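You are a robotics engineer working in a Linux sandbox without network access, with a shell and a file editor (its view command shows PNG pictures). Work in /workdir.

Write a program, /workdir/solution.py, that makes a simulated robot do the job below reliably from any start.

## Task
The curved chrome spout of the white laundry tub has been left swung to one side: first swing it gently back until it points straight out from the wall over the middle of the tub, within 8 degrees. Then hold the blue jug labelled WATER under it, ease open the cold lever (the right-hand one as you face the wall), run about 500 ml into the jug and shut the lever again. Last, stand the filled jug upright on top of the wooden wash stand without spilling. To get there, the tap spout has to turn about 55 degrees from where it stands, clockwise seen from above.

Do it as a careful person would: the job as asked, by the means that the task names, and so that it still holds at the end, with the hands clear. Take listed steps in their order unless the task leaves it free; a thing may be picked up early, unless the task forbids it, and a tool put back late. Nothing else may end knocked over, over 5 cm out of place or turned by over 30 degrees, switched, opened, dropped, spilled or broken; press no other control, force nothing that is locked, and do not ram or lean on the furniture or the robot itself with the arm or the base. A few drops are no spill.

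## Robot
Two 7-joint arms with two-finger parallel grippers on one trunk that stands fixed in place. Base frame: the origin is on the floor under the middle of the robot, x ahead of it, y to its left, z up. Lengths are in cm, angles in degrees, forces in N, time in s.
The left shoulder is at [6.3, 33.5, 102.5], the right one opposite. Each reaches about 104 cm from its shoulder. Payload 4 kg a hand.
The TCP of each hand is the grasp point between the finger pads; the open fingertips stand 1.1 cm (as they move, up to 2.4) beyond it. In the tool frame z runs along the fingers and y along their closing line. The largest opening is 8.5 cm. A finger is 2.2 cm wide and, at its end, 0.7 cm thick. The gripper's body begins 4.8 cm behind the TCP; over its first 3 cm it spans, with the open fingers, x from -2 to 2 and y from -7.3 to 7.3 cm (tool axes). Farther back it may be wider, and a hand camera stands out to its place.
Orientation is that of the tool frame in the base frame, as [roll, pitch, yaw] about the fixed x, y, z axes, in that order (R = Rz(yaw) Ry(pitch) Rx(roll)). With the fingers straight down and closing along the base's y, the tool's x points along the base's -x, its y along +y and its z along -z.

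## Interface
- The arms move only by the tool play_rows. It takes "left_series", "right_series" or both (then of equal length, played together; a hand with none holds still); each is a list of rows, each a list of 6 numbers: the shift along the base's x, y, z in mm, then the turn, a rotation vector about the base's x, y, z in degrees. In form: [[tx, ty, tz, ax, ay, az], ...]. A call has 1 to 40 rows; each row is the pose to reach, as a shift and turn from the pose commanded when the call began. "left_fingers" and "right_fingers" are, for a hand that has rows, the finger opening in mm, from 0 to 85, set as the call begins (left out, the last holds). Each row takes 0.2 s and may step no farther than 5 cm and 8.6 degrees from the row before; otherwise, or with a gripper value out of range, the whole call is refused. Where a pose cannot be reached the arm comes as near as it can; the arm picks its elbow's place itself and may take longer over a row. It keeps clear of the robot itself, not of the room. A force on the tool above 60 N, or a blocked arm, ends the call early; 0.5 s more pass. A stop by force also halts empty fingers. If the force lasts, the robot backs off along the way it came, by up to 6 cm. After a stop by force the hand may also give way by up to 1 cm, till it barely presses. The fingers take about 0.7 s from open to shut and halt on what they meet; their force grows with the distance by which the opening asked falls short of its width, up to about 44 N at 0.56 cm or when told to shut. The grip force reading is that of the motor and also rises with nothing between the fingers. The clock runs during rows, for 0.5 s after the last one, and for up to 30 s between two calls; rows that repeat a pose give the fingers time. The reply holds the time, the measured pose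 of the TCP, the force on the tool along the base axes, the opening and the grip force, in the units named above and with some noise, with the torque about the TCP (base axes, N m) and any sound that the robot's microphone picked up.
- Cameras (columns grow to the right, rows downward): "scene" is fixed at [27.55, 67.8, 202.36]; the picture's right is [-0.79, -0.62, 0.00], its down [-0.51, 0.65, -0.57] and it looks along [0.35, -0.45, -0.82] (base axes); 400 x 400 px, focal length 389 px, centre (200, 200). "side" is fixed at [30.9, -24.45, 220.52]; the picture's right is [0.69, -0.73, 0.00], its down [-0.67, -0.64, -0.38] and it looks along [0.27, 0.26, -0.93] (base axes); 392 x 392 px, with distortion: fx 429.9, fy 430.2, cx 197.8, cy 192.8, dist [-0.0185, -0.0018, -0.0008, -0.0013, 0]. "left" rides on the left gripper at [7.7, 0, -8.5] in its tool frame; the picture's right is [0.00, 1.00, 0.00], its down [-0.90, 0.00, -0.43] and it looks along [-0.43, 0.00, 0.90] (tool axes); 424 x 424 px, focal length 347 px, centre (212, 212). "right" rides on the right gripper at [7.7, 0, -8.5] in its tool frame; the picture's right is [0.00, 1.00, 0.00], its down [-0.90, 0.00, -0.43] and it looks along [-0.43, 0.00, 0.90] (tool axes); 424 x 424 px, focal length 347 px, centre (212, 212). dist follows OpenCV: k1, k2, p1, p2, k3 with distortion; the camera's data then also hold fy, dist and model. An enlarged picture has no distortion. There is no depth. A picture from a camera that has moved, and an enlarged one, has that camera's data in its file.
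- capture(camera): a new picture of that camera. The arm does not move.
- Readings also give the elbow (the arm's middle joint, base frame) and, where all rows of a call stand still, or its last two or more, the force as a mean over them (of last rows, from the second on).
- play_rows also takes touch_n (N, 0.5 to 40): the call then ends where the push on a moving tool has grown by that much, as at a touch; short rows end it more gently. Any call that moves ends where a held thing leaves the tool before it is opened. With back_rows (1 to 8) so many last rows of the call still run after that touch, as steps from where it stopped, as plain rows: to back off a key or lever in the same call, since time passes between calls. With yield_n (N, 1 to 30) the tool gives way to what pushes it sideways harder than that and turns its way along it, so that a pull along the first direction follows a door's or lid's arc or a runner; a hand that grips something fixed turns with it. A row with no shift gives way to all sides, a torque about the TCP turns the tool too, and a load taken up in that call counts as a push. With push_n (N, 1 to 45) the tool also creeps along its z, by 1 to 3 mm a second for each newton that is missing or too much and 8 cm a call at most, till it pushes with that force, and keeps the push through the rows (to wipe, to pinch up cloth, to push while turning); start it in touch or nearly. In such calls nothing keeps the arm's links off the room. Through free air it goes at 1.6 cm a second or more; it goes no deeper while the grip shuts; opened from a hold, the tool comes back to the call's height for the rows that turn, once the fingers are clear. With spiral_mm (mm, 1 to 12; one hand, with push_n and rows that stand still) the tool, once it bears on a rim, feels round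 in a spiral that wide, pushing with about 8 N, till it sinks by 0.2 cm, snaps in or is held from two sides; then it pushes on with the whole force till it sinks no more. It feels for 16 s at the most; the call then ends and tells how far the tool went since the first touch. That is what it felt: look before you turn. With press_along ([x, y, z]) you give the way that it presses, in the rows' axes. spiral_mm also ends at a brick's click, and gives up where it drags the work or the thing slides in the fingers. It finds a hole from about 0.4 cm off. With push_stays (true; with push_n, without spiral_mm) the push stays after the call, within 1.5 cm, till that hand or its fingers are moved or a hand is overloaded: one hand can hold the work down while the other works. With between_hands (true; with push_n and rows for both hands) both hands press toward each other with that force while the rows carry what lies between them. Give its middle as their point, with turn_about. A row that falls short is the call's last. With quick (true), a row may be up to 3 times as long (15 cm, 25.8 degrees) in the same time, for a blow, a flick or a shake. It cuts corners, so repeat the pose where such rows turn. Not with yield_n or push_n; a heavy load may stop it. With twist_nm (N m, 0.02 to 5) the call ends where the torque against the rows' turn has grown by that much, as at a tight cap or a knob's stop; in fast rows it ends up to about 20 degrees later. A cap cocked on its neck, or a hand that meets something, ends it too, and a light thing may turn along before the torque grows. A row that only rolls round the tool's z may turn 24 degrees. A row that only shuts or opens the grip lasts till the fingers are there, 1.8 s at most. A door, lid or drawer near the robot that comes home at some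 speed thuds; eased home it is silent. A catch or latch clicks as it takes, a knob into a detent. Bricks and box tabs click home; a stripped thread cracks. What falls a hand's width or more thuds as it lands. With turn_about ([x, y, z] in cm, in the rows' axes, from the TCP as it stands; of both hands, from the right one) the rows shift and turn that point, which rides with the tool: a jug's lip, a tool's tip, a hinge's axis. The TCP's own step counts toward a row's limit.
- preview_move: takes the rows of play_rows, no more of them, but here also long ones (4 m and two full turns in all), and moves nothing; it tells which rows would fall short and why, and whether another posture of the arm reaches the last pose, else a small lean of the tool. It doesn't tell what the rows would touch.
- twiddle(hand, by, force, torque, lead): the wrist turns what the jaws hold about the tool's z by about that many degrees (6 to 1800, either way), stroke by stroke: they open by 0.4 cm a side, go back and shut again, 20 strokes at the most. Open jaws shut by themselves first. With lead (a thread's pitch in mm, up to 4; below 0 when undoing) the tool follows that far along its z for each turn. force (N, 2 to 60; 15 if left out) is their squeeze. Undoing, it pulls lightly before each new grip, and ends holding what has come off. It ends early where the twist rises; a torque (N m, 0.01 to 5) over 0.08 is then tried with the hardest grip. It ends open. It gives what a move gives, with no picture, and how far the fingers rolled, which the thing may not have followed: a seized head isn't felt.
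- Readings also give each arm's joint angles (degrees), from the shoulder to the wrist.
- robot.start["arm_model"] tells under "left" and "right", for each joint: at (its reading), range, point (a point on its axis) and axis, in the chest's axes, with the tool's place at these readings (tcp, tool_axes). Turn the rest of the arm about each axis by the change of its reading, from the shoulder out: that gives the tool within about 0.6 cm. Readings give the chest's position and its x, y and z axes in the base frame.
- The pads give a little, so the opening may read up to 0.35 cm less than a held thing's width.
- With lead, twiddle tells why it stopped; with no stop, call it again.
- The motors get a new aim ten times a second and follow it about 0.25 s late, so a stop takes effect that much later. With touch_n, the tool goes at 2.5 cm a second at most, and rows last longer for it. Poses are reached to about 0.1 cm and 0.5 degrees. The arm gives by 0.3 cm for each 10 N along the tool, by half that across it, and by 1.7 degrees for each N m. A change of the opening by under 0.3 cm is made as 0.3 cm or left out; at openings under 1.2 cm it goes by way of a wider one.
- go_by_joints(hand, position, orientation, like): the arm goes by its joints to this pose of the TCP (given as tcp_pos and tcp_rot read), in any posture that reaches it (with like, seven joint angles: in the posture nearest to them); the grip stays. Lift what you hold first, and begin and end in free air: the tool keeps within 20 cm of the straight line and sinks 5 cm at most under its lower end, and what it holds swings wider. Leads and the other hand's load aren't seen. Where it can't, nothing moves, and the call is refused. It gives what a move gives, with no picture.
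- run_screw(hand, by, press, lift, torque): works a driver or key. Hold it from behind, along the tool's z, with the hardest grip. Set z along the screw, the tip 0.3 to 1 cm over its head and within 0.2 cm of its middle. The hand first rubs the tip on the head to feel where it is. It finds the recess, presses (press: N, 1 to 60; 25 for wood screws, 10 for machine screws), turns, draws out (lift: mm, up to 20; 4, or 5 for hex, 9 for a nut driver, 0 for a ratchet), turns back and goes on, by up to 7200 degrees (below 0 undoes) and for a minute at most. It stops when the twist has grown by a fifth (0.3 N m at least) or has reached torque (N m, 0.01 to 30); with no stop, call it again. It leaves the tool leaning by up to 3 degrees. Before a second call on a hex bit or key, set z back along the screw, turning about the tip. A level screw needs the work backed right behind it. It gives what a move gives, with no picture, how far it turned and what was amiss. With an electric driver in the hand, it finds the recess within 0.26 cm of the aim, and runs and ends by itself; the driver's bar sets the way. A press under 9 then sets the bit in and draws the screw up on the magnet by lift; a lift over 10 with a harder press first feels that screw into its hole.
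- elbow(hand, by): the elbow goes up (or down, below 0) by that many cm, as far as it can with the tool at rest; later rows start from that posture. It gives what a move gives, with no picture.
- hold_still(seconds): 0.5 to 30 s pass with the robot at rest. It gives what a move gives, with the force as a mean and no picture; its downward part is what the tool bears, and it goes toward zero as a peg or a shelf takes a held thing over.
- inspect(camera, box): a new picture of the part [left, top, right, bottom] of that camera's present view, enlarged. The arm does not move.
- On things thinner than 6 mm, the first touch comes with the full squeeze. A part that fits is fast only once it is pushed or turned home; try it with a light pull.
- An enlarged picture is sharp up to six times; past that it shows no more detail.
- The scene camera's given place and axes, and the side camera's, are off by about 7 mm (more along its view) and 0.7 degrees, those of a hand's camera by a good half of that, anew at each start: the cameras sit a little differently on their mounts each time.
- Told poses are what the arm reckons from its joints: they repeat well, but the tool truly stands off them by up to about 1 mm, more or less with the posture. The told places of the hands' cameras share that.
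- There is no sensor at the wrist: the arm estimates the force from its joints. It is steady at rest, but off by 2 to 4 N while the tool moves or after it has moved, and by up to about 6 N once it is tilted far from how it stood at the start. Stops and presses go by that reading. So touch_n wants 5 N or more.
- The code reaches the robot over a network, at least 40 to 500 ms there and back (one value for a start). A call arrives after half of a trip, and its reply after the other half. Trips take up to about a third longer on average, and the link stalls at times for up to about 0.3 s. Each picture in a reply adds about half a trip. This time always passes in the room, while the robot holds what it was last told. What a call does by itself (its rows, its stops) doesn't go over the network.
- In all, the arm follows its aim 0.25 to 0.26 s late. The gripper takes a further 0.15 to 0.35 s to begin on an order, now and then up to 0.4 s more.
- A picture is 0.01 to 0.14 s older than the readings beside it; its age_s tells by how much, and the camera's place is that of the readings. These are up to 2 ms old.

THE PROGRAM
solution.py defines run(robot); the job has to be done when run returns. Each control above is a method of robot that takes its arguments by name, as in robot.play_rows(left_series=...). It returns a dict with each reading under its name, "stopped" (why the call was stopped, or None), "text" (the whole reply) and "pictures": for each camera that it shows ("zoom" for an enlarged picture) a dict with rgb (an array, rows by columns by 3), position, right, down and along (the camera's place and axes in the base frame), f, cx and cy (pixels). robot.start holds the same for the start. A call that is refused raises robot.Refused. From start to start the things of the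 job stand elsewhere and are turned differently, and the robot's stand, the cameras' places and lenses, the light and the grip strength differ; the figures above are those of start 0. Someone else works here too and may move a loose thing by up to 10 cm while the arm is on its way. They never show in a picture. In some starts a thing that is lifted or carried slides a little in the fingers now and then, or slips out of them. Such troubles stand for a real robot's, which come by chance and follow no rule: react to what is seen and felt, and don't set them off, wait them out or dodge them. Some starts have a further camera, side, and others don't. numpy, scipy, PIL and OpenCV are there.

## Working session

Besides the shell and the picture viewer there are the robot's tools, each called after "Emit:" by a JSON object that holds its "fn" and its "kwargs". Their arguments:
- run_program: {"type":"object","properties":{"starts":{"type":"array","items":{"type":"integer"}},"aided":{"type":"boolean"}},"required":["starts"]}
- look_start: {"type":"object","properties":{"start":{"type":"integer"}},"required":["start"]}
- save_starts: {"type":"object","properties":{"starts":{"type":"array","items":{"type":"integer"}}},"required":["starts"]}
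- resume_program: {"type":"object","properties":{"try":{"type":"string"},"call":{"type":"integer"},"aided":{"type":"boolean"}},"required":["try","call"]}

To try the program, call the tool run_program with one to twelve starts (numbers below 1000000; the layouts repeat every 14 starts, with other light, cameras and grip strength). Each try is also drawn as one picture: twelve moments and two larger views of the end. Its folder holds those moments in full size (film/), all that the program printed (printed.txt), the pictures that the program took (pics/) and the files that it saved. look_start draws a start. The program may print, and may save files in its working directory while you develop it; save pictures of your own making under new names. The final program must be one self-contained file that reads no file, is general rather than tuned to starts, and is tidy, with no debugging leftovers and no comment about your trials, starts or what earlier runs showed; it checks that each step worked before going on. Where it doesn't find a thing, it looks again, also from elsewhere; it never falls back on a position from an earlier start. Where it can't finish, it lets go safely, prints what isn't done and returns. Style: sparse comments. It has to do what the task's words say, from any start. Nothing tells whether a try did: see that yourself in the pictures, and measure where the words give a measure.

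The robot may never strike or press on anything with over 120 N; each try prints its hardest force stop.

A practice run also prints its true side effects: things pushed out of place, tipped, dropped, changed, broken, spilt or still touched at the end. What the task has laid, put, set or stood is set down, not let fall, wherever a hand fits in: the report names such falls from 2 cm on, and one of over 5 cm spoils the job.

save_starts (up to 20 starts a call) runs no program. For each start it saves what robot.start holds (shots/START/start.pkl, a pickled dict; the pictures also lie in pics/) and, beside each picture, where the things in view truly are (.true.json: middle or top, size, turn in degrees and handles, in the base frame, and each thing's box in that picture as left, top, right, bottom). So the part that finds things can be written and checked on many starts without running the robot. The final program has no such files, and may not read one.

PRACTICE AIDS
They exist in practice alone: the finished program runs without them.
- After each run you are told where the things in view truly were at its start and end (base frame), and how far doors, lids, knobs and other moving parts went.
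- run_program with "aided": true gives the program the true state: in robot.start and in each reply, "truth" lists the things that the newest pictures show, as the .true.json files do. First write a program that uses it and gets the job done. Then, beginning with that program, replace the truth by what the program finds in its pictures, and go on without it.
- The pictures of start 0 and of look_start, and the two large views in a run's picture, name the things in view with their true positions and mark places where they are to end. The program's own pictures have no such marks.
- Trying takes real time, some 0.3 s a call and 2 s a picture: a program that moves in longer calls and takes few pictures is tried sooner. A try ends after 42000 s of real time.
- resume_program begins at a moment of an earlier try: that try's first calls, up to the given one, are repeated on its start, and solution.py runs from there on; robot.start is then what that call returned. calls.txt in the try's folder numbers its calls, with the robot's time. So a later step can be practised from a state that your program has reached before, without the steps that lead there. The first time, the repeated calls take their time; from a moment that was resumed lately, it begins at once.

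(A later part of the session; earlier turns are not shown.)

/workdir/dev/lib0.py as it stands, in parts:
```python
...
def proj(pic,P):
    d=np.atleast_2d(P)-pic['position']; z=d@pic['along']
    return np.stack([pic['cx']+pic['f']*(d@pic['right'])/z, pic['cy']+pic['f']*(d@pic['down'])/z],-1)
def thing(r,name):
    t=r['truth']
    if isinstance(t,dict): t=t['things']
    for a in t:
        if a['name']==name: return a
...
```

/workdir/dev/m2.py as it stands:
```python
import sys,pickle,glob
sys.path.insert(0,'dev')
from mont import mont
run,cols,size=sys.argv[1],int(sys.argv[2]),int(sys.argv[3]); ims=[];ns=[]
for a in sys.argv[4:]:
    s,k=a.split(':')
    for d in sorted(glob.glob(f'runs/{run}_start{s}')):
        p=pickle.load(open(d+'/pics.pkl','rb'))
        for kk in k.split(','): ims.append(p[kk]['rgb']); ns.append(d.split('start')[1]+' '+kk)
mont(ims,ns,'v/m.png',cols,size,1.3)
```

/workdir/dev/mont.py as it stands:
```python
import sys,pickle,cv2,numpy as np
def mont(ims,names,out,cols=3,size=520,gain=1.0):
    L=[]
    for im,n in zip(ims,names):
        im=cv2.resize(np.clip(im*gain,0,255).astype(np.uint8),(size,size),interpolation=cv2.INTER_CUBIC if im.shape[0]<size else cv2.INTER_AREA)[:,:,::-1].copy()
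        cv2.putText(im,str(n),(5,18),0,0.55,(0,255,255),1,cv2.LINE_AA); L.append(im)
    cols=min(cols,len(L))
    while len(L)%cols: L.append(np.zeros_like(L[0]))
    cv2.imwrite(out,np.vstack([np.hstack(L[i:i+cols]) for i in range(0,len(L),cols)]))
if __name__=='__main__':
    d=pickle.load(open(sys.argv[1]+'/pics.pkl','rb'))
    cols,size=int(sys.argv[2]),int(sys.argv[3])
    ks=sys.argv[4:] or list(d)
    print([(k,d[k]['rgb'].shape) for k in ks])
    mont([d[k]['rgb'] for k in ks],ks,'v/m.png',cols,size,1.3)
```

View /workdir/v/m.png

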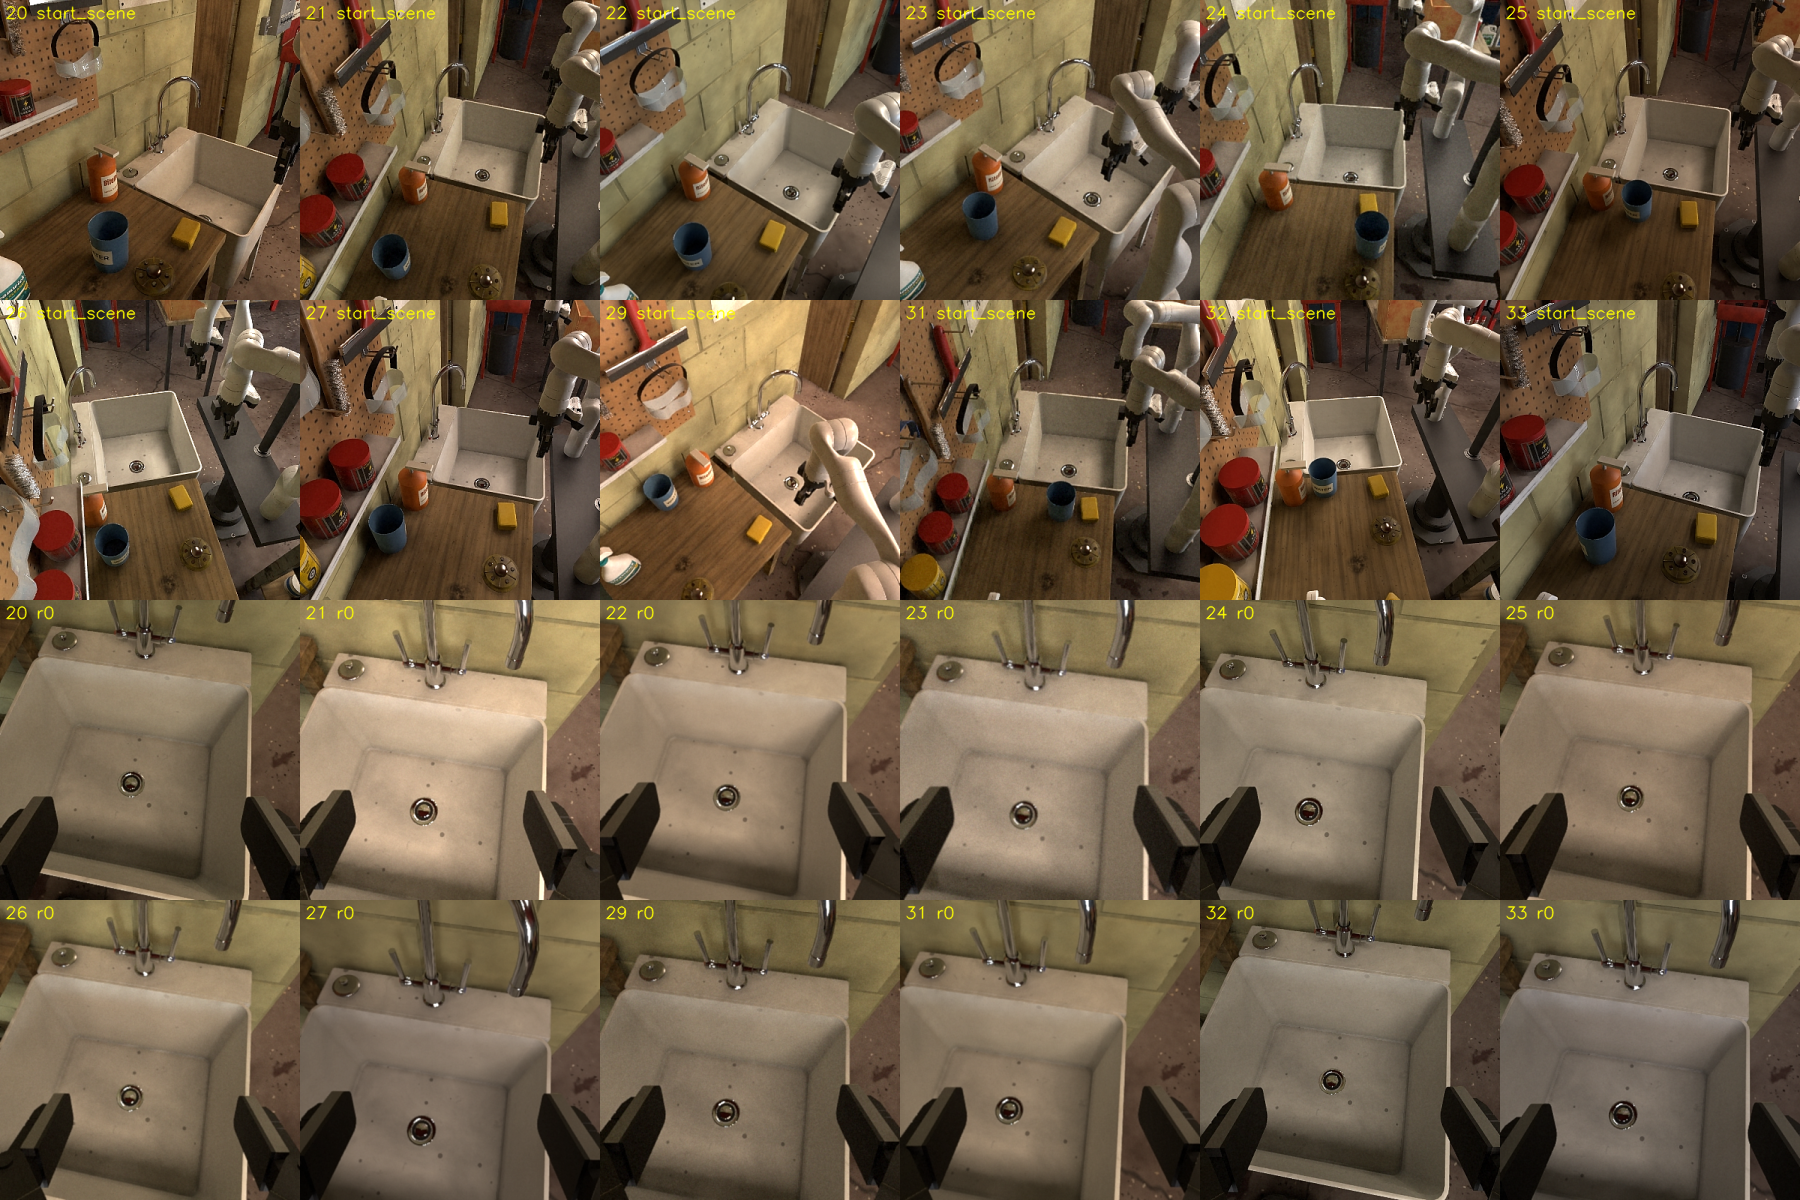

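```bash
cd /workdir; cat > dev/ds.py <<'E'
import pickle,glob,numpy as np,sys,cv2
sys.path.insert(0,'/workdir/dev')
from lib0 import thing
from mont import mont
def load(run='009'):
    D={}
    for d in sorted(glob.glob(f'/workdir/runs/{run}*')):
        p=pickle.load(open(d+'/pics.pkl','rb')); P=np.array(thing(p['start_scene'],'tap spout')['pivot']); P[2]=0
        p['P']=P; D[int(d.split('start')[1])]=p
    return D
E
cat > dev/t4.py <<'E'
from ds import *
from lib0 import proj
D=load()
xs=np.arange(10,-60,-.08); ys=np.arange(35,-35,-.08)
X,Y=np.meshgrid(xs,ys,indexing='ij')
ims=[]
for keys in (['r0'],['start_scene']):
  acc=0;n=0
  for s,p in D.items():
    for k in keys:
        uv=proj(p[k],np.stack([X,Y,86+0*X],-1).reshape(-1,3)+p['P']).reshape(*X.shape,2).astype(np.float32)-.5
        im=cv2.remap(p[k]['rgb'],uv[...,0],uv[...,1],cv2.INTER_CUBIC).astype(float); acc=acc+im; n=n+(im.sum(-1,keepdims=True)>0)
  im=np.clip(1.3*acc/np.maximum(n,1),0,255).astype(np.uint8)
  for x in range(-55,10,5):
    for y in range(-30,35,5):
        cv2.circle(im,(int((35-y)/.08),int((10-x)/.08)),1 if x or y else 3,(255,0,0),-1)
  ims.append(im)
mont(ims,['r0','scene'],'v/m.png',2,875)
E
cd /workdir; PYTHONPATH=dev python dev/t4.py
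```

```text
Traceback (most recent call last):
  File "/workdir/dev/t4.py", line 1, in <module>
    from ds import *
  File "/workdir/dev/ds.py", line 1, in <module>
    import pickle,glob,numpy as np,sys,cv2
ModuleNotFoundError: No module named 'cv2'
```

View /workdir/v/m.png

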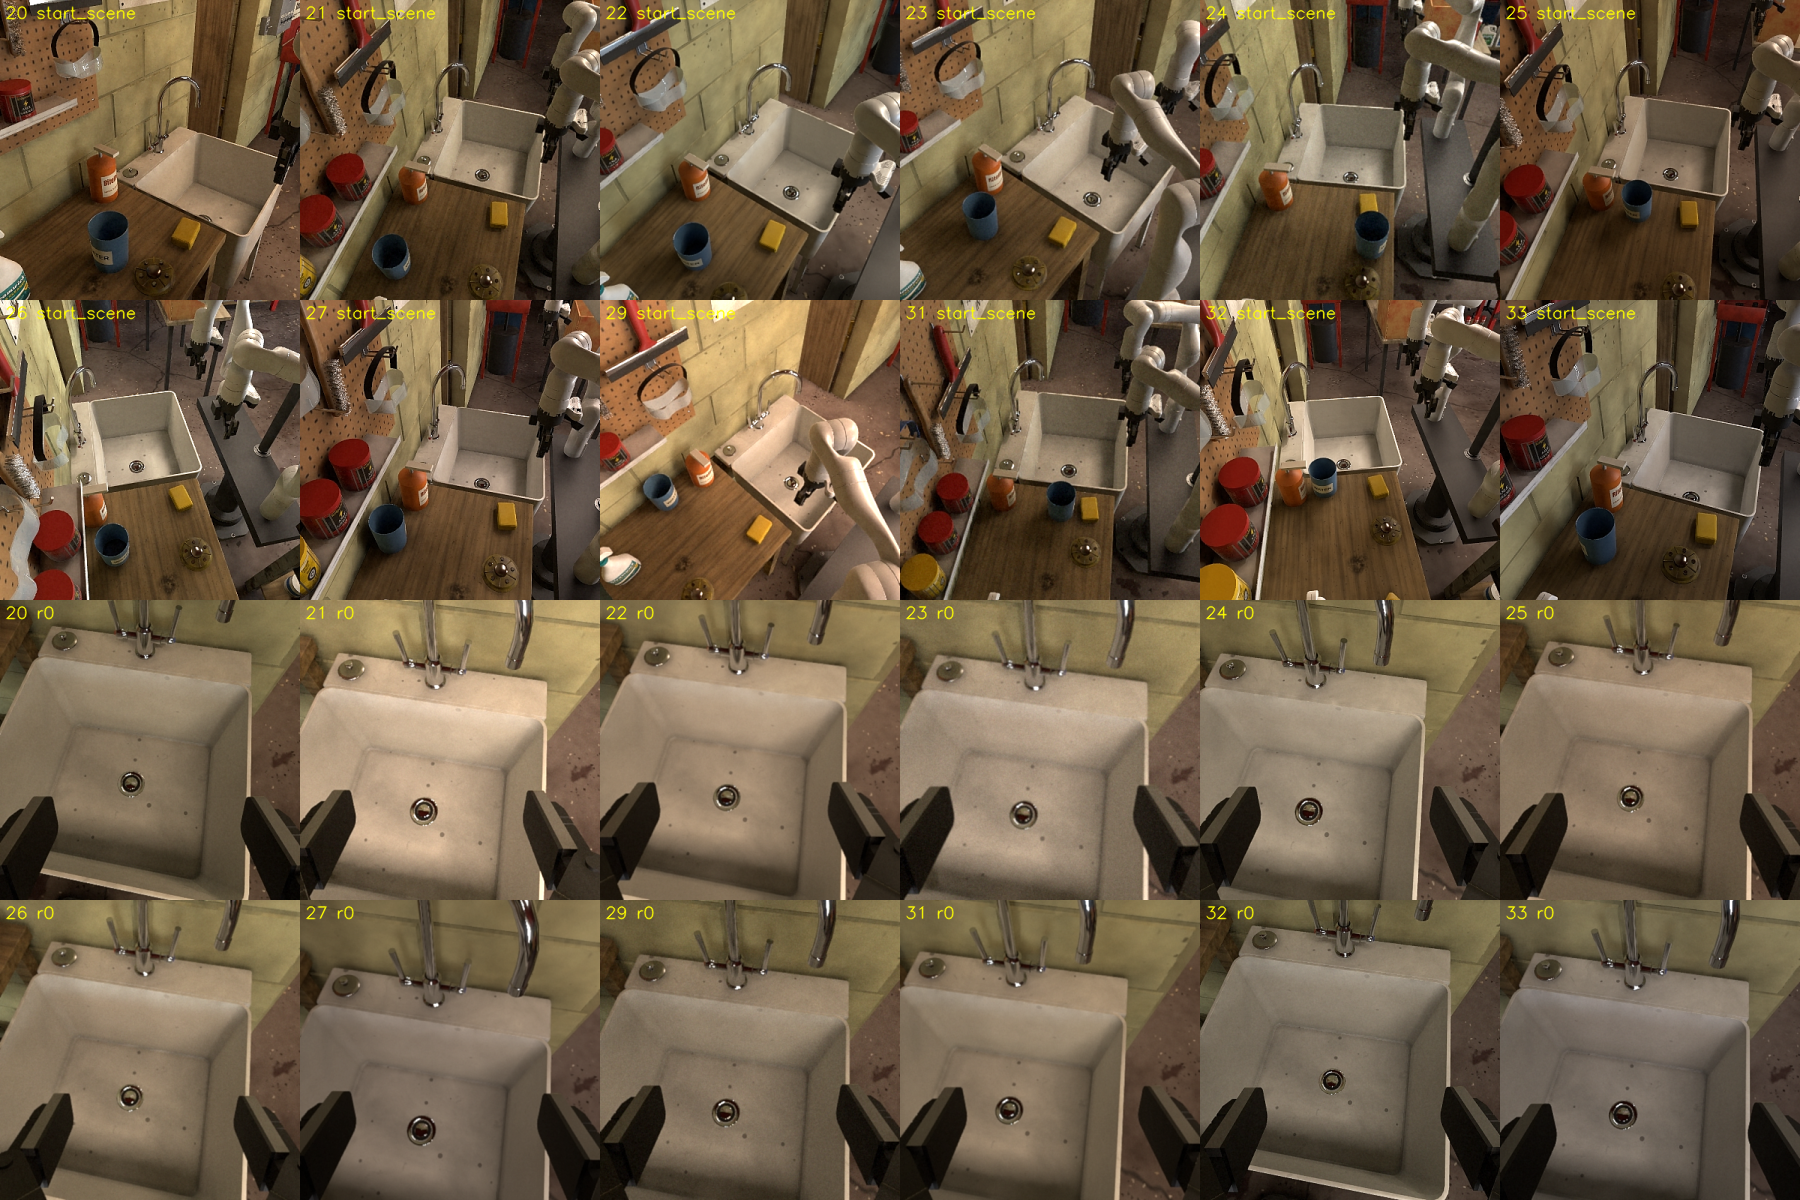

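```bash
cd /workdir; echo $PYTHONPATH; python dev/t4.py && echo ok
```

```text
ok
```

View /workdir/v/m.png

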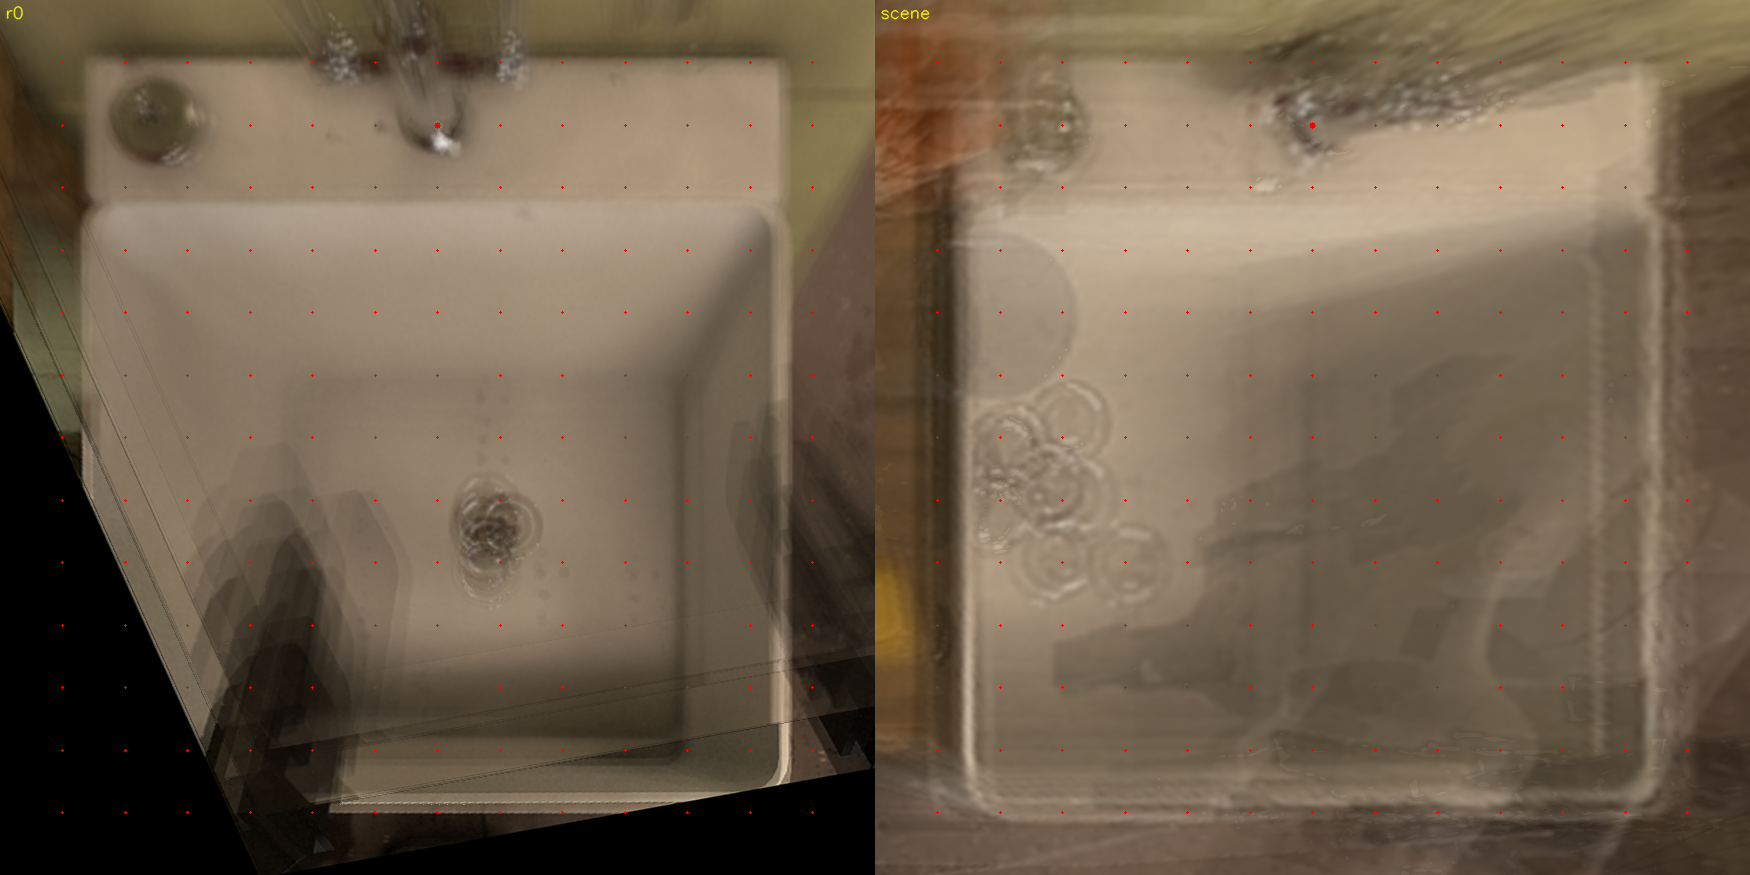

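```bash
cd /workdir; cat > dev/p1.py <<'E'
import itertools
import cv2
import numpy as np
from scipy.ndimage import map_coordinates
from scipy.spatial.transform import Rotation as Rot
from lib0 import unit, heading, toolR, frame

def spin(axis, deg): return Rot.from_euler(axis, deg, degrees=True).as_matrix()
def grid(*ranges): return np.stack(np.meshgrid(*ranges, indexing='ij'), -1).reshape(-1, len(ranges))

class View:
    def __init__(self, pic, hand=False, shift=(0,0,0)):
        self.axes = np.array([pic['right'], pic['down'], pic['along']], float)
        self.origin = np.array(pic['position'], float)+np.array(shift)@self.axes
        self.f = np.array([pic['f'], pic.get('fy', pic['f'])])
        self.centre = np.array([pic['cx'], pic['cy']]) - 0.5
        self.k = pic.get('dist', [0, 0])[:2]
        self.rgb=pic['rgb']
        self.log = np.log(cv2.GaussianBlur(pic['rgb'].astype(np.float32), (0, 0), 0.8) + 8)
        if hand:
            v,u=np.indices(self.log.shape[:2]); u=(u-self.centre[0])/self.f[0]; v=(v-self.centre[1])/self.f[0]
            self.log[(v>.11)&(abs(u)>.25)]=np.nan
    def project(self, pts):
        d = (pts - self.origin) @ self.axes.T
        xy = d[..., :2] / np.maximum(d[..., 2:], 1e-3)
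        r2 = np.minimum((xy ** 2).sum(-1, keepdims=True), 2)
        return self.centre + self.f * xy * (1 + self.k[0] * r2 + self.k[1] * r2 ** 2)
    def at(self, tint, uv):
        return map_coordinates(self.log @ np.float32(tint), [uv[..., 1], uv[..., 0]], order=1, cval=np.nan)
    def contrast(self, tint, inner, outer, cap):
        d = self.at(tint, self.project(inner)) - self.at(tint, self.project(outer))
        return np.nan_to_num(np.tanh(d / cap)).mean(-1)

def search(score, candidates, steps, gap, rounds):
    best = candidates[np.concatenate([score(candidates[i:i+500], gap) for i in range(0,len(candidates),500)]).argmax()]
    around = grid(*[np.arange(-3, 4) * s for s in steps])
    for k in range(1, rounds + 1):
        candidates = best + around / 2 ** k
        values = score(candidates, gap / 1.6 ** k)
        best = candidates[values.argmax()]
    return best, values.max()

def tub_outline(grow):
    xs, ys = np.linspace(-52, 3, 24), np.linspace(-26, 26, 24)
    pts = [(x, s * (28 + grow)) for x in xs for s in (-1, 1)] + [(x, y) for y in ys for x in (5.2 + grow, -55 - grow)]
    return np.c_[pts, np.full(len(pts), 86.)]

def find_tub(views):
    def score(c, gap):
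        R = spin('z', c[:, 2:]).transpose(0, 2, 1); o = (c * [1, 1, 0])[:, None]
        a, b = tub_outline(-gap) @ R + o, tub_outline(gap) @ R + o
        return np.mean([v.contrast((0, 0, 1), a, b, 0.5) for v in views], 0)
    return search(score, grid(np.arange(60, 115, 3.), np.arange(-45, 25, 3.), np.arange(-20, 21, 5.)), (3, 3, 5), 3, 5)
E
cat > dev/t5.py <<'E'
from ds import *
from p1 import *
import time
D=load()
for s,p in D.items():
    out=[]
    for ks in (['s0'],['r0'],['s0','r0']):
        t=time.time(); x,v=find_tub([View(p[k],k=='r0') for k in ks]); out.append(f"{(x-p['P']).round(2)} {v:.2f}")
    print(s,*out,round(time.time()-t,2),sep=' | ')
E
python dev/t5.py; python - <<'E'
import sys; sys.path.insert(0,'dev')
from ds import *
D=load()
ims=[]
for s in (21,24):
    im=D[s]['A']['rgb']
    ims+=[im[244:424,0:180]*1.6,im[244:424,244:424]*1.6]
mont(ims,'abcd','v/m.png',2,720)
E
```

```text
20 | [-3.86  2.91  0.31] 0.34 | [ 0.17 -0.19  0.  ] 0.33 | [-3.76  3.    0.47] 0.18 | 0.17
21 | [ 0.42 -0.66 -1.25] 0.53 | [ 0.33  0.47 -0.16] 0.26 | [0.33 0.38 0.16] 0.38 | 0.18
22 | [0.02 0.84 0.  ] 0.52 | [0.21 0.66 0.16] 0.34 | [ 0.11  0.66 -0.16] 0.42 | 0.19
23 | [ 3.05  0.56 -0.16] 0.40 | [-0.04  0.47  0.31] 0.25 | [-0.04  0.56  0.  ] 0.27 | 0.2
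24 | [0.24 0.53 0.62] 0.39 | [-0.61  0.53  0.  ] 0.23 | [-0.33  0.44  0.31] 0.28 | 0.2
25 | [-0.54 -1.97  0.  ] 0.35 | [-0.17 -0.47  0.  ] 0.34 | [-0.36 -0.56 -0.78] 0.31 | 0.17
26 | [-7.58 -0.38 -0.94] 0.46 | [-0.73 -0.19 -0.78] 0.25 | [-0.73 -0.28 -0.62] 0.29 | 0.19
27 | [2.05 1.03 0.94] 0.43 | [-0.01 -0.56 -1.09] 0.24 | [-0.11 -0.09 -0.78] 0.25 | 0.18
29 | [4.83 0.75 0.62] 0.36 | [-0.04  0.    0.31] 0.27 | [-0.89  0.   -0.31] 0.35 | 0.19
31 | [-1.08 -2.19  0.47] 0.41 | [-0.14  0.53  0.62] 0.25 | [-1.08 -2.28  0.31] 0.22 | 0.19
32 | [ 0.46 -0.28  0.  ] 0.57 | [0.92 0.28 0.31] 0.45 | [0.64 0.19 0.47] 0.46 | 0.19
33 | [-0.98 -1.22 -1.25] 0.28 | [0.24 0.   0.31] 0.22 | [-0.42 -0.28  0.  ] 0.19 | 0.18
```

View /workdir/v/m.png

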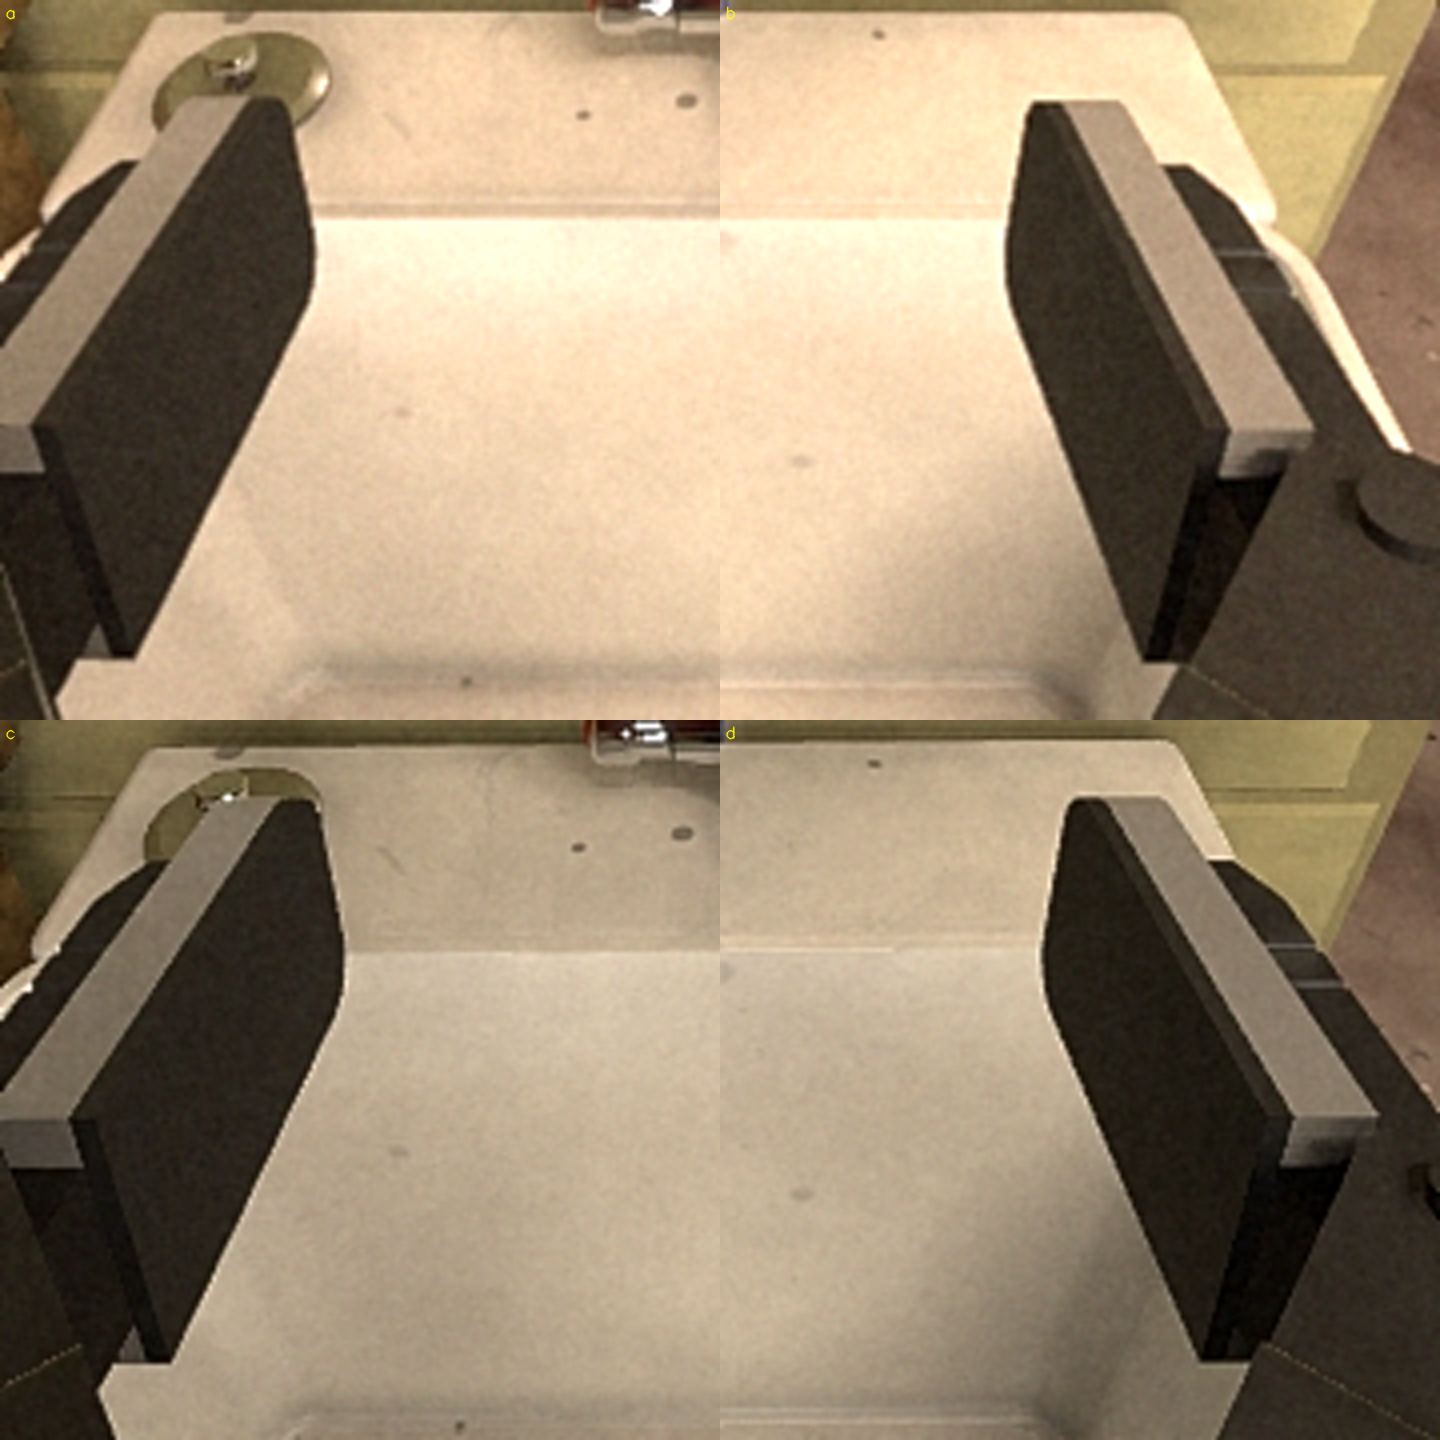

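```bash
cd /workdir; cat >> dev/p1.py <<'E'

def tool_of(pic):
    r,d,a=pic['right'],pic['down'],pic['along']
    s,c=.43,.903
    R=np.column_stack([-c*d-s*a, r, -s*d+c*a]); R=Rot.from_matrix(R).as_matrix()
    return pic['position']-R@[7.7,0,-8.5],R

def camera_shift(view, p, R, opening=8.51):
    def pads(grow):
        edge = [(x, 1.1 + grow) for x in np.linspace(-.7, .7, 10)] + [(-1.1 - grow, z) for z in np.linspace(-2.4, .6, 14)]
        return p + np.array([(x, s * opening / 2, z) for x, z in edge for s in (-1, 1)]) @ R.T
    def score(c, gap):
        d = (c @ view.axes)[:, None]
        return view.contrast((.33, .33, .33), pads(gap) - d, pads(-gap) - d, 1.5)
    return search(score, grid(*[np.arange(-.8, .81, .2)] * 3), [.2] * 3, .9, 4)

def find_cap(view, guess):
    u0 = view.project(guess); px = view.f[0] / np.linalg.norm(guess - view.origin)
    blue = view.log @ np.float32([-1, 0, 1])
    v, u = np.indices(blue.shape)
    mask = (blue > 0.35) & (np.hypot(u - u0[0], v - u0[1]) < 3 * px)
    n, _, stats, mid = cv2.connectedComponentsWithStats(mask.astype(np.uint8))
    if n < 2: return None,0
    k = 1 + stats[1:, 4].argmax()
    uv = stats[k, :2] + (stats[k, 2:4] - 1) / 2
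    ray = np.r_[(uv - view.centre) / view.f, 1] @ view.axes
    return view.origin + ray * (guess[2] - view.origin[2]) / ray[2], stats[k, 4] / px ** 2
E
cat > dev/t5.py <<'E'
from ds import *
from p1 import *
import time
D=load()
from lib0 import rpy
pic=D[21]['l0']; p,R=pic['tcp']; print((pic['position']-p)@R, pic['along']@R)
for s,p in D.items():
    out=[]
    for k in ('r0','A','A2'):
        x,v=camera_shift(View(p[k]),*tool_of(p[k])); out.append(f"{x.round(2)} {v:.2f}")
    y,v=find_tub([View(p[k],True,x) for k in ['r0']]); out.append(f"{(y-p['P']).round(2)} {v:.2f}")
    C=p['P']+[0,-7.45,91]
    for k in ('B','Lz'):
      for sh in ([0,0,0],x):
        c,a=find_cap(View(p[k],False,sh),C); out.append(f"{(c-C)[:2].round(2)} {a:.2f}" if c is not None else '-')
    print(s,*out,sep=' | ')
E
python dev/t5.py
```

```text
[ 7.7280661  -0.0168707  -8.46305558] [-0.42967018  0.00169592  0.90302382]
20 | [0.04 0.14 0.82] 0.51 | [0.02 0.14 0.84] 0.58 | [0.02 0.14 0.82] 0.58 | [-0.11 -0.09  0.16] 0.38 | [-0.1  -0.02] 0.24 | [-0.18 -0.05] 0.23 | [-0.12 -0.02] 0.84 | [-0.19 -0.05] 0.80
21 | [ 0.54  0.1  -0.16] 0.63 | [ 0.54  0.06 -0.19] 0.63 | [ 0.54  0.14 -0.21] 0.64 | [ 0.33 -0.09 -0.16] 0.27 | [0.52 1.02] 0.28 | [0.59 0.44] 0.28 | [-0.01  0.94] 0.90 | [0.17 0.35] 0.91
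22 | [ 0.3   0.5  -0.06] 0.58 | [ 0.3   0.5  -0.06] 0.63 | [ 0.3   0.54 -0.14] 0.65 | [-0.45  0.19  0.  ] 0.33 | [0.57 0.82] 0.17 | [-0.02  0.15] 0.17 | [0.48 0.94] 0.87 | [0.14 0.16] 0.87
23 | [0.29 0.46 0.62] 0.62 | [0.29 0.49 0.64] 0.63 | [0.29 0.47 0.62] 0.62 | [-1.08 -0.09  0.16] 0.22 | [0.04 0.64] 0.09 | [-0.39  0.1 ] 0.09 | [-0.01  0.68] 0.93 | [-0.14  0.15] 0.87
24 | [ 0.24  0.44 -0.11] 0.54 | [0.24 0.31 0.04] 0.60 | [ 0.24  0.29 -0.14] 0.70 | [-0.79  0.25  0.16] 0.23 | [0.1 0.5] 0.28 | [-0.18  0.07] 0.28 | [0.19 0.66] 0.96 | [0.05 0.17] 0.97
25 | [-0.18  0.05  0.14] 0.66 | [-0.19  0.14  0.14] 0.64 | [-0.19  0.14  0.14] 0.63 | [-0.36 -0.28  0.  ] 0.32 | [ 0.27 -0.1 ] 0.19 | [ 0.01 -0.02] 0.19 | [0.2  0.05] 0.90 | [-0.02  0.1 ] 0.88
26 | [-0.18 -0.18 -0.74] 0.54 | [-0.18 -0.19 -0.66] 0.52 | [-0.18 -0.2  -0.76] 0.51 | [-0.17 -0.56 -0.78] 0.31 | [ 0.28 -0.05] 0.17 | [0.38 0.16] 0.17 | [0.05 0.05] 0.82 | [-0.03  0.18] 0.87
27 | [0.17 0.24 0.76] 0.60 | [0.16 0.21 0.75] 0.61 | [0.16 0.2  0.71] 0.59 | [-0.58 -0.47 -0.78] 0.19 | - | - | [-0.37 -0.04] 0.24 | [-0.53 -0.12] 0.24
29 | [-0.05  0.44  0.06] 0.65 | [-0.05  0.41  0.14] 0.65 | [-0.05  0.41  0.07] 0.67 | [-0.42 -0.19  0.16] 0.25 | [0.51 0.44] 0.12 | [-0.07  0.2 ] 0.12 | [0.45 0.6 ] 0.89 | [0.04 0.27] 0.88
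31 | [-0.15  0.34  0.14] 0.56 | [-0.15  0.35  0.14] 0.64 | [-0.15  0.34  0.24] 0.58 | [-0.61  0.62  0.47] 0.24 | [0.31 0.56] 0.12 | [-0.19  0.47] 0.12 | [0.36 0.44] 0.90 | [-0.02  0.29] 0.87
32 | [-0.2   0.34  0.16] 0.61 | [-0.2   0.34  0.22] 0.72 | [-0.2   0.34  0.39] 0.59 | [0.36 0.38 0.31] 0.46 | [0.96 0.64] 0.47 | [0.43 0.61] 0.47 | [0.86 0.76] 0.91 | [0.36 0.64] 0.89
33 | [-0.09  0.04  1.34] 0.38 | [-0.09  0.04  1.36] 0.40 | [-0.11 -0.06  1.26] 0.55 | [-0.23  0.28 -0.16] 0.27 | [ 0.05 -0.03] 0.40 | [0.21 0.24] 0.38 | [-0.29 -0.39] 1.24 | [-0.04  0.09] 1.11
```

```bash
cd /workdir; cat >> dev/p1.py <<'E'

def find_spout(view):
    t = np.radians(np.linspace(60, 180, 30))
    reach = np.r_[9.5 - 9.5 * np.cos(t), np.full(13, 19.)]
    height = np.r_[116 + 9.5 * np.sin(t), np.linspace(115.3, 107.3, 13)]
    angles = np.arange(-85, 85.1, .5)
    a = np.radians(angles)[:, None]
    line = np.stack([-reach * np.cos(a), -reach * np.sin(a), height + 0 * a], -1)
    across = np.cross(np.gradient(line, axis=1), line - view.origin)
    across /= np.linalg.norm(across, axis=-1, keepdims=True)
    strip = view.at((.3, .3, .4), view.project(line[:, :, None] + across[:, :, None] * np.linspace(-1.35, 1.35, 16)[:, None]))
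    streaks = np.nan_to_num(np.tanh(abs(np.diff(strip[:, 1:] + strip[:, :-1], axis=2)) / .5)).mean((1, 2))
    return angles[streaks.argmax()], streaks.max(), np.median(streaks)

def silhouette(view, centres, shape, grow):
    foot, top, height = shape
    to = centres - view.origin[:2]
    away = np.arctan2(to[:, 1], to[:, 0])[:, None]
    wide = foot + (top - foot) * (view.origin[2] - 90) / height
    near = np.arccos(np.minimum(wide / np.maximum(np.linalg.norm(to, axis=1),1e-6), 1))[:, None]
    far = np.pi - near
    up = np.linspace(.05, .95, 10)
    angle = away + np.hstack([far * np.linspace(-1, 1, 30), far + 0 * up, -far + 0 * up, np.pi + near * np.linspace(-1, 1, 10)])
    level = np.r_[np.ones(30), up, up, np.zeros(10)]
    r = foot + (top - foot) * level + grow
    z = 90 + level * height + grow * (level - .5)
    return np.stack([centres[:, :1] + r * np.cos(angle), centres[:, 1:] + r * np.sin(angle), z + 0 * angle], -1)

def find_round(view, shape, tint, cap=.5):
    def score(c, gap):
        return view.contrast(tint, silhouette(view, c, shape, -gap), silhouette(view, c, shape, gap), cap)
    return search(score, grid(np.arange(-50, 3, 1.), np.arange(33, 95, 1.)), (1, 1), 1.2, 3)
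E
cat > dev/t5.py <<'E'
from ds import *
from p1 import *
import time
D=load()
def V(p,k,sh=(0,0,0),hand=None):
    v=View(p[k],p[k].get('cam') in('left','right') if hand is None else hand,sh); v.origin-=p['P']; return v
for s,p in D.items():
    x,v=camera_shift(View(p['A']),*tool_of(p['A']))
    print(s,*[f"{k} {np.round(find_spout(V(p,k,x)),2)}" for k in ('r0','A','B','A2')],sep=' | ')
for s,p in D.items():
    out=[]
    for k in ('s0','survey','look','hover','end'):
        J=np.array(thing(p[k],'water jug')['centre'])-p['P']
        c,v=find_round(V(p,k),(5.,5.35,14),(-1,0,1)); out.append(f"{k} {(c-J[:2]).round(2)} {v:.2f}")
    for k in ('s0','survey'):
        c,v=find_round(V(p,k),(4.85,4.85,15),(1,-1,0),.3); out.append(f"{k} {(c-[-4.2,42]).round(2)} {v:.2f}")
    print(s,*out,sep=' | ')
E
python dev/t5.py;  python dev/m2.py 009 6 300 '*:look' '*:hover' '*:full'
```

```text
20 | r0 [11.    0.09  0.  ] | A [52.    0.22  0.06] | B [54.5   0.25  0.06] | A2 [1.5  0.31 0.03]
21 | r0 [5.45e+01 1.60e-01 3.00e-02] | A [52.    0.24  0.06] | B [54.    0.26  0.06] | A2 [2.   0.31 0.04]
22 | r0 [12.5   0.13  0.02] | A [51.    0.22  0.06] | B [54.    0.24  0.06] | A2 [1.   0.31 0.03]
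23 | r0 [14.5   0.14  0.03] | A [5.05e+01 2.20e-01 5.00e-02] | B [54.    0.24  0.06] | A2 [1.   0.28 0.04]
24 | r0 [5.3e+01 1.5e-01 3.0e-02] | A [51.    0.23  0.07] | B [54.    0.25  0.07] | A2 [1.   0.31 0.04]
25 | r0 [13.    0.12  0.02] | A [51.5   0.23  0.07] | B [54.5   0.25  0.07] | A2 [1.   0.33 0.04]
26 | r0 [13.5   0.13  0.02] | A [54.    0.22  0.07] | B [54.5   0.26  0.08] | A2 [1.5  0.3  0.04]
27 | r0 [5.65e+01 1.80e-01 5.00e-02] | A [5.55e+01 2.10e-01 5.00e-02] | B [5.7e+01 2.2e-01 5.0e-02] | A2 [2.   0.3  0.03]
29 | r0 [14.5   0.15  0.03] | A [51.    0.23  0.06] | B [54.    0.25  0.07] | A2 [0.5  0.32 0.04]
31 | r0 [2.05e+01 1.40e-01 2.00e-02] | A [47.    0.23  0.06] | B [54.    0.24  0.06] | A2 [0.   0.29 0.04]
32 | r0 [9.5  0.08 0.01] | A [49.    0.24  0.07] | B [53.5   0.27  0.07] | A2 [0.   0.33 0.04]
33 | r0 [13.5   0.15  0.03] | A [49.    0.22  0.06] | B [5.45e+01 2.40e-01 5.00e-02] | A2 [0.5  0.3  0.03]
20 | s0 [-1.42  1.9 ] 0.86 | survey [0.45 0.4 ] 0.69 | look [-0.17  0.27] 0.63 | hover [0.45 0.15] 0.77 | end [0.25 0.38] 0.91 | s0 [-2.8  2.5] 0.54 | survey [0.33 0.62] 0.49
21 | s0 [ 0.73 -0.42] 0.83 | survey [-0.77  0.7 ] 0.89 | look [-0.52  0.7 ] 0.50 | hover [-0.4   0.45] 0.72 | end [-0.62  0.5 ] 0.86 | s0 [ 0.58 -0.12] 0.34 | survey [-0.42  0.75] 0.49
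22 | s0 [0.5  0.77] 0.80 | survey [ 0.5 -0.1] 0.75 | look [-0.12 -0.35] 0.46 | hover [ 0.7 -1.5] 0.41 | end [ 0.3  -0.92] 0.49 | s0 [0.2 1. ] 0.32 | survey [ 0.95 -0.88] 0.32
23 | s0 [3.28 0.92] 0.78 | survey [-0.22 -0.08] 0.92 | look [-0.47 -0.2 ] 0.49 | hover [-0.1 -0.4] 0.77 | end [-0.35 -0.15] 0.90 | s0 [3.2  0.88] 0.36 | survey [-0.17 -0.12] 0.48
24 | s0 [-0.38  0.42] 0.75 | survey [ 0.25 -0.2 ] 0.68 | look [-0.38  0.05] 0.48 | hover [ 0.38 -0.45] 0.69 | end [0.28 0.27] 0.45 | s0 [-0.05  1.12] 0.43 | survey [-30.92   6.62] 0.40
25 | s0 [-0.3   0.05] 0.71 | survey [-0.05 -0.58] 0.89 | look [-0.17 -0.45] 0.60 | hover [ 0.08 -0.83] 0.77 | end [-0.25 -0.48] 0.92 | s0 [0.08 0.38] 0.37 | survey [ 0.2  -0.62] 0.45
26 | s0 [ 0.98 -0.73] 0.82 | survey [0.1  0.02] 0.92 | look [-0.15  0.02] 0.59 | hover [ 0.1  -0.48] 0.78 | end [ 0.08 -0.08] 0.90 | s0 [-2.17  2.5 ] 0.29 | survey [-0.3   0.12] 0.50
27 | s0 [1.25 0.42] 0.71 | survey [-0.75 -0.33] 0.89 | look [-0.5   0.05] 0.94 | hover [-0.12 -0.58] 0.62 | end [-0.2  -0.15] 0.92 | s0 [1.33 0.62] 0.41 | survey [-0.92  0.  ] 0.54
29 | s0 [-1.4   0.12] 0.66 | survey [0.23 0.12] 0.83 | look [0.1 0. ] 0.90 | hover [ 0.1 -0.5] 0.61 | end [0.05 0.12] 0.83 | s0 [-1.3   0.38] 0.32 | survey [0.2  0.12] 0.48
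31 | s0 [-1.1  -1.08] 0.66 | survey [ 0.65 -0.45] 0.66 | look [-0.97 -0.2 ] 0.53 | hover [ 0.78 -0.58] 0.73 | end [ 0.3  -0.45] 0.85 | s0 [-0.67 -1.  ] 0.33 | survey [ 0.58 -0.5 ] 0.47
32 | s0 [0.53 0.33] 0.59 | survey [ 0.15 -0.05] 0.78 | look [-0.22  0.08] 0.56 | hover [ 0.15 -0.05] 0.78 | end [-0.1   0.15] 0.86 | s0 [0.58 0.5 ] 0.39 | survey [ 0.08 -0.12] 0.49
33 | s0 [ 0.15 -0.27] 0.81 | survey [0.03 0.1 ] 0.88 | look [-0.1   0.23] 0.49 | hover [ 0.28 -0.15] 0.76 | end [-0.1   0.17] 0.75 | s0 [-0.05 -0.25] 0.45 | survey [-0.05  0.  ] 0.45
```

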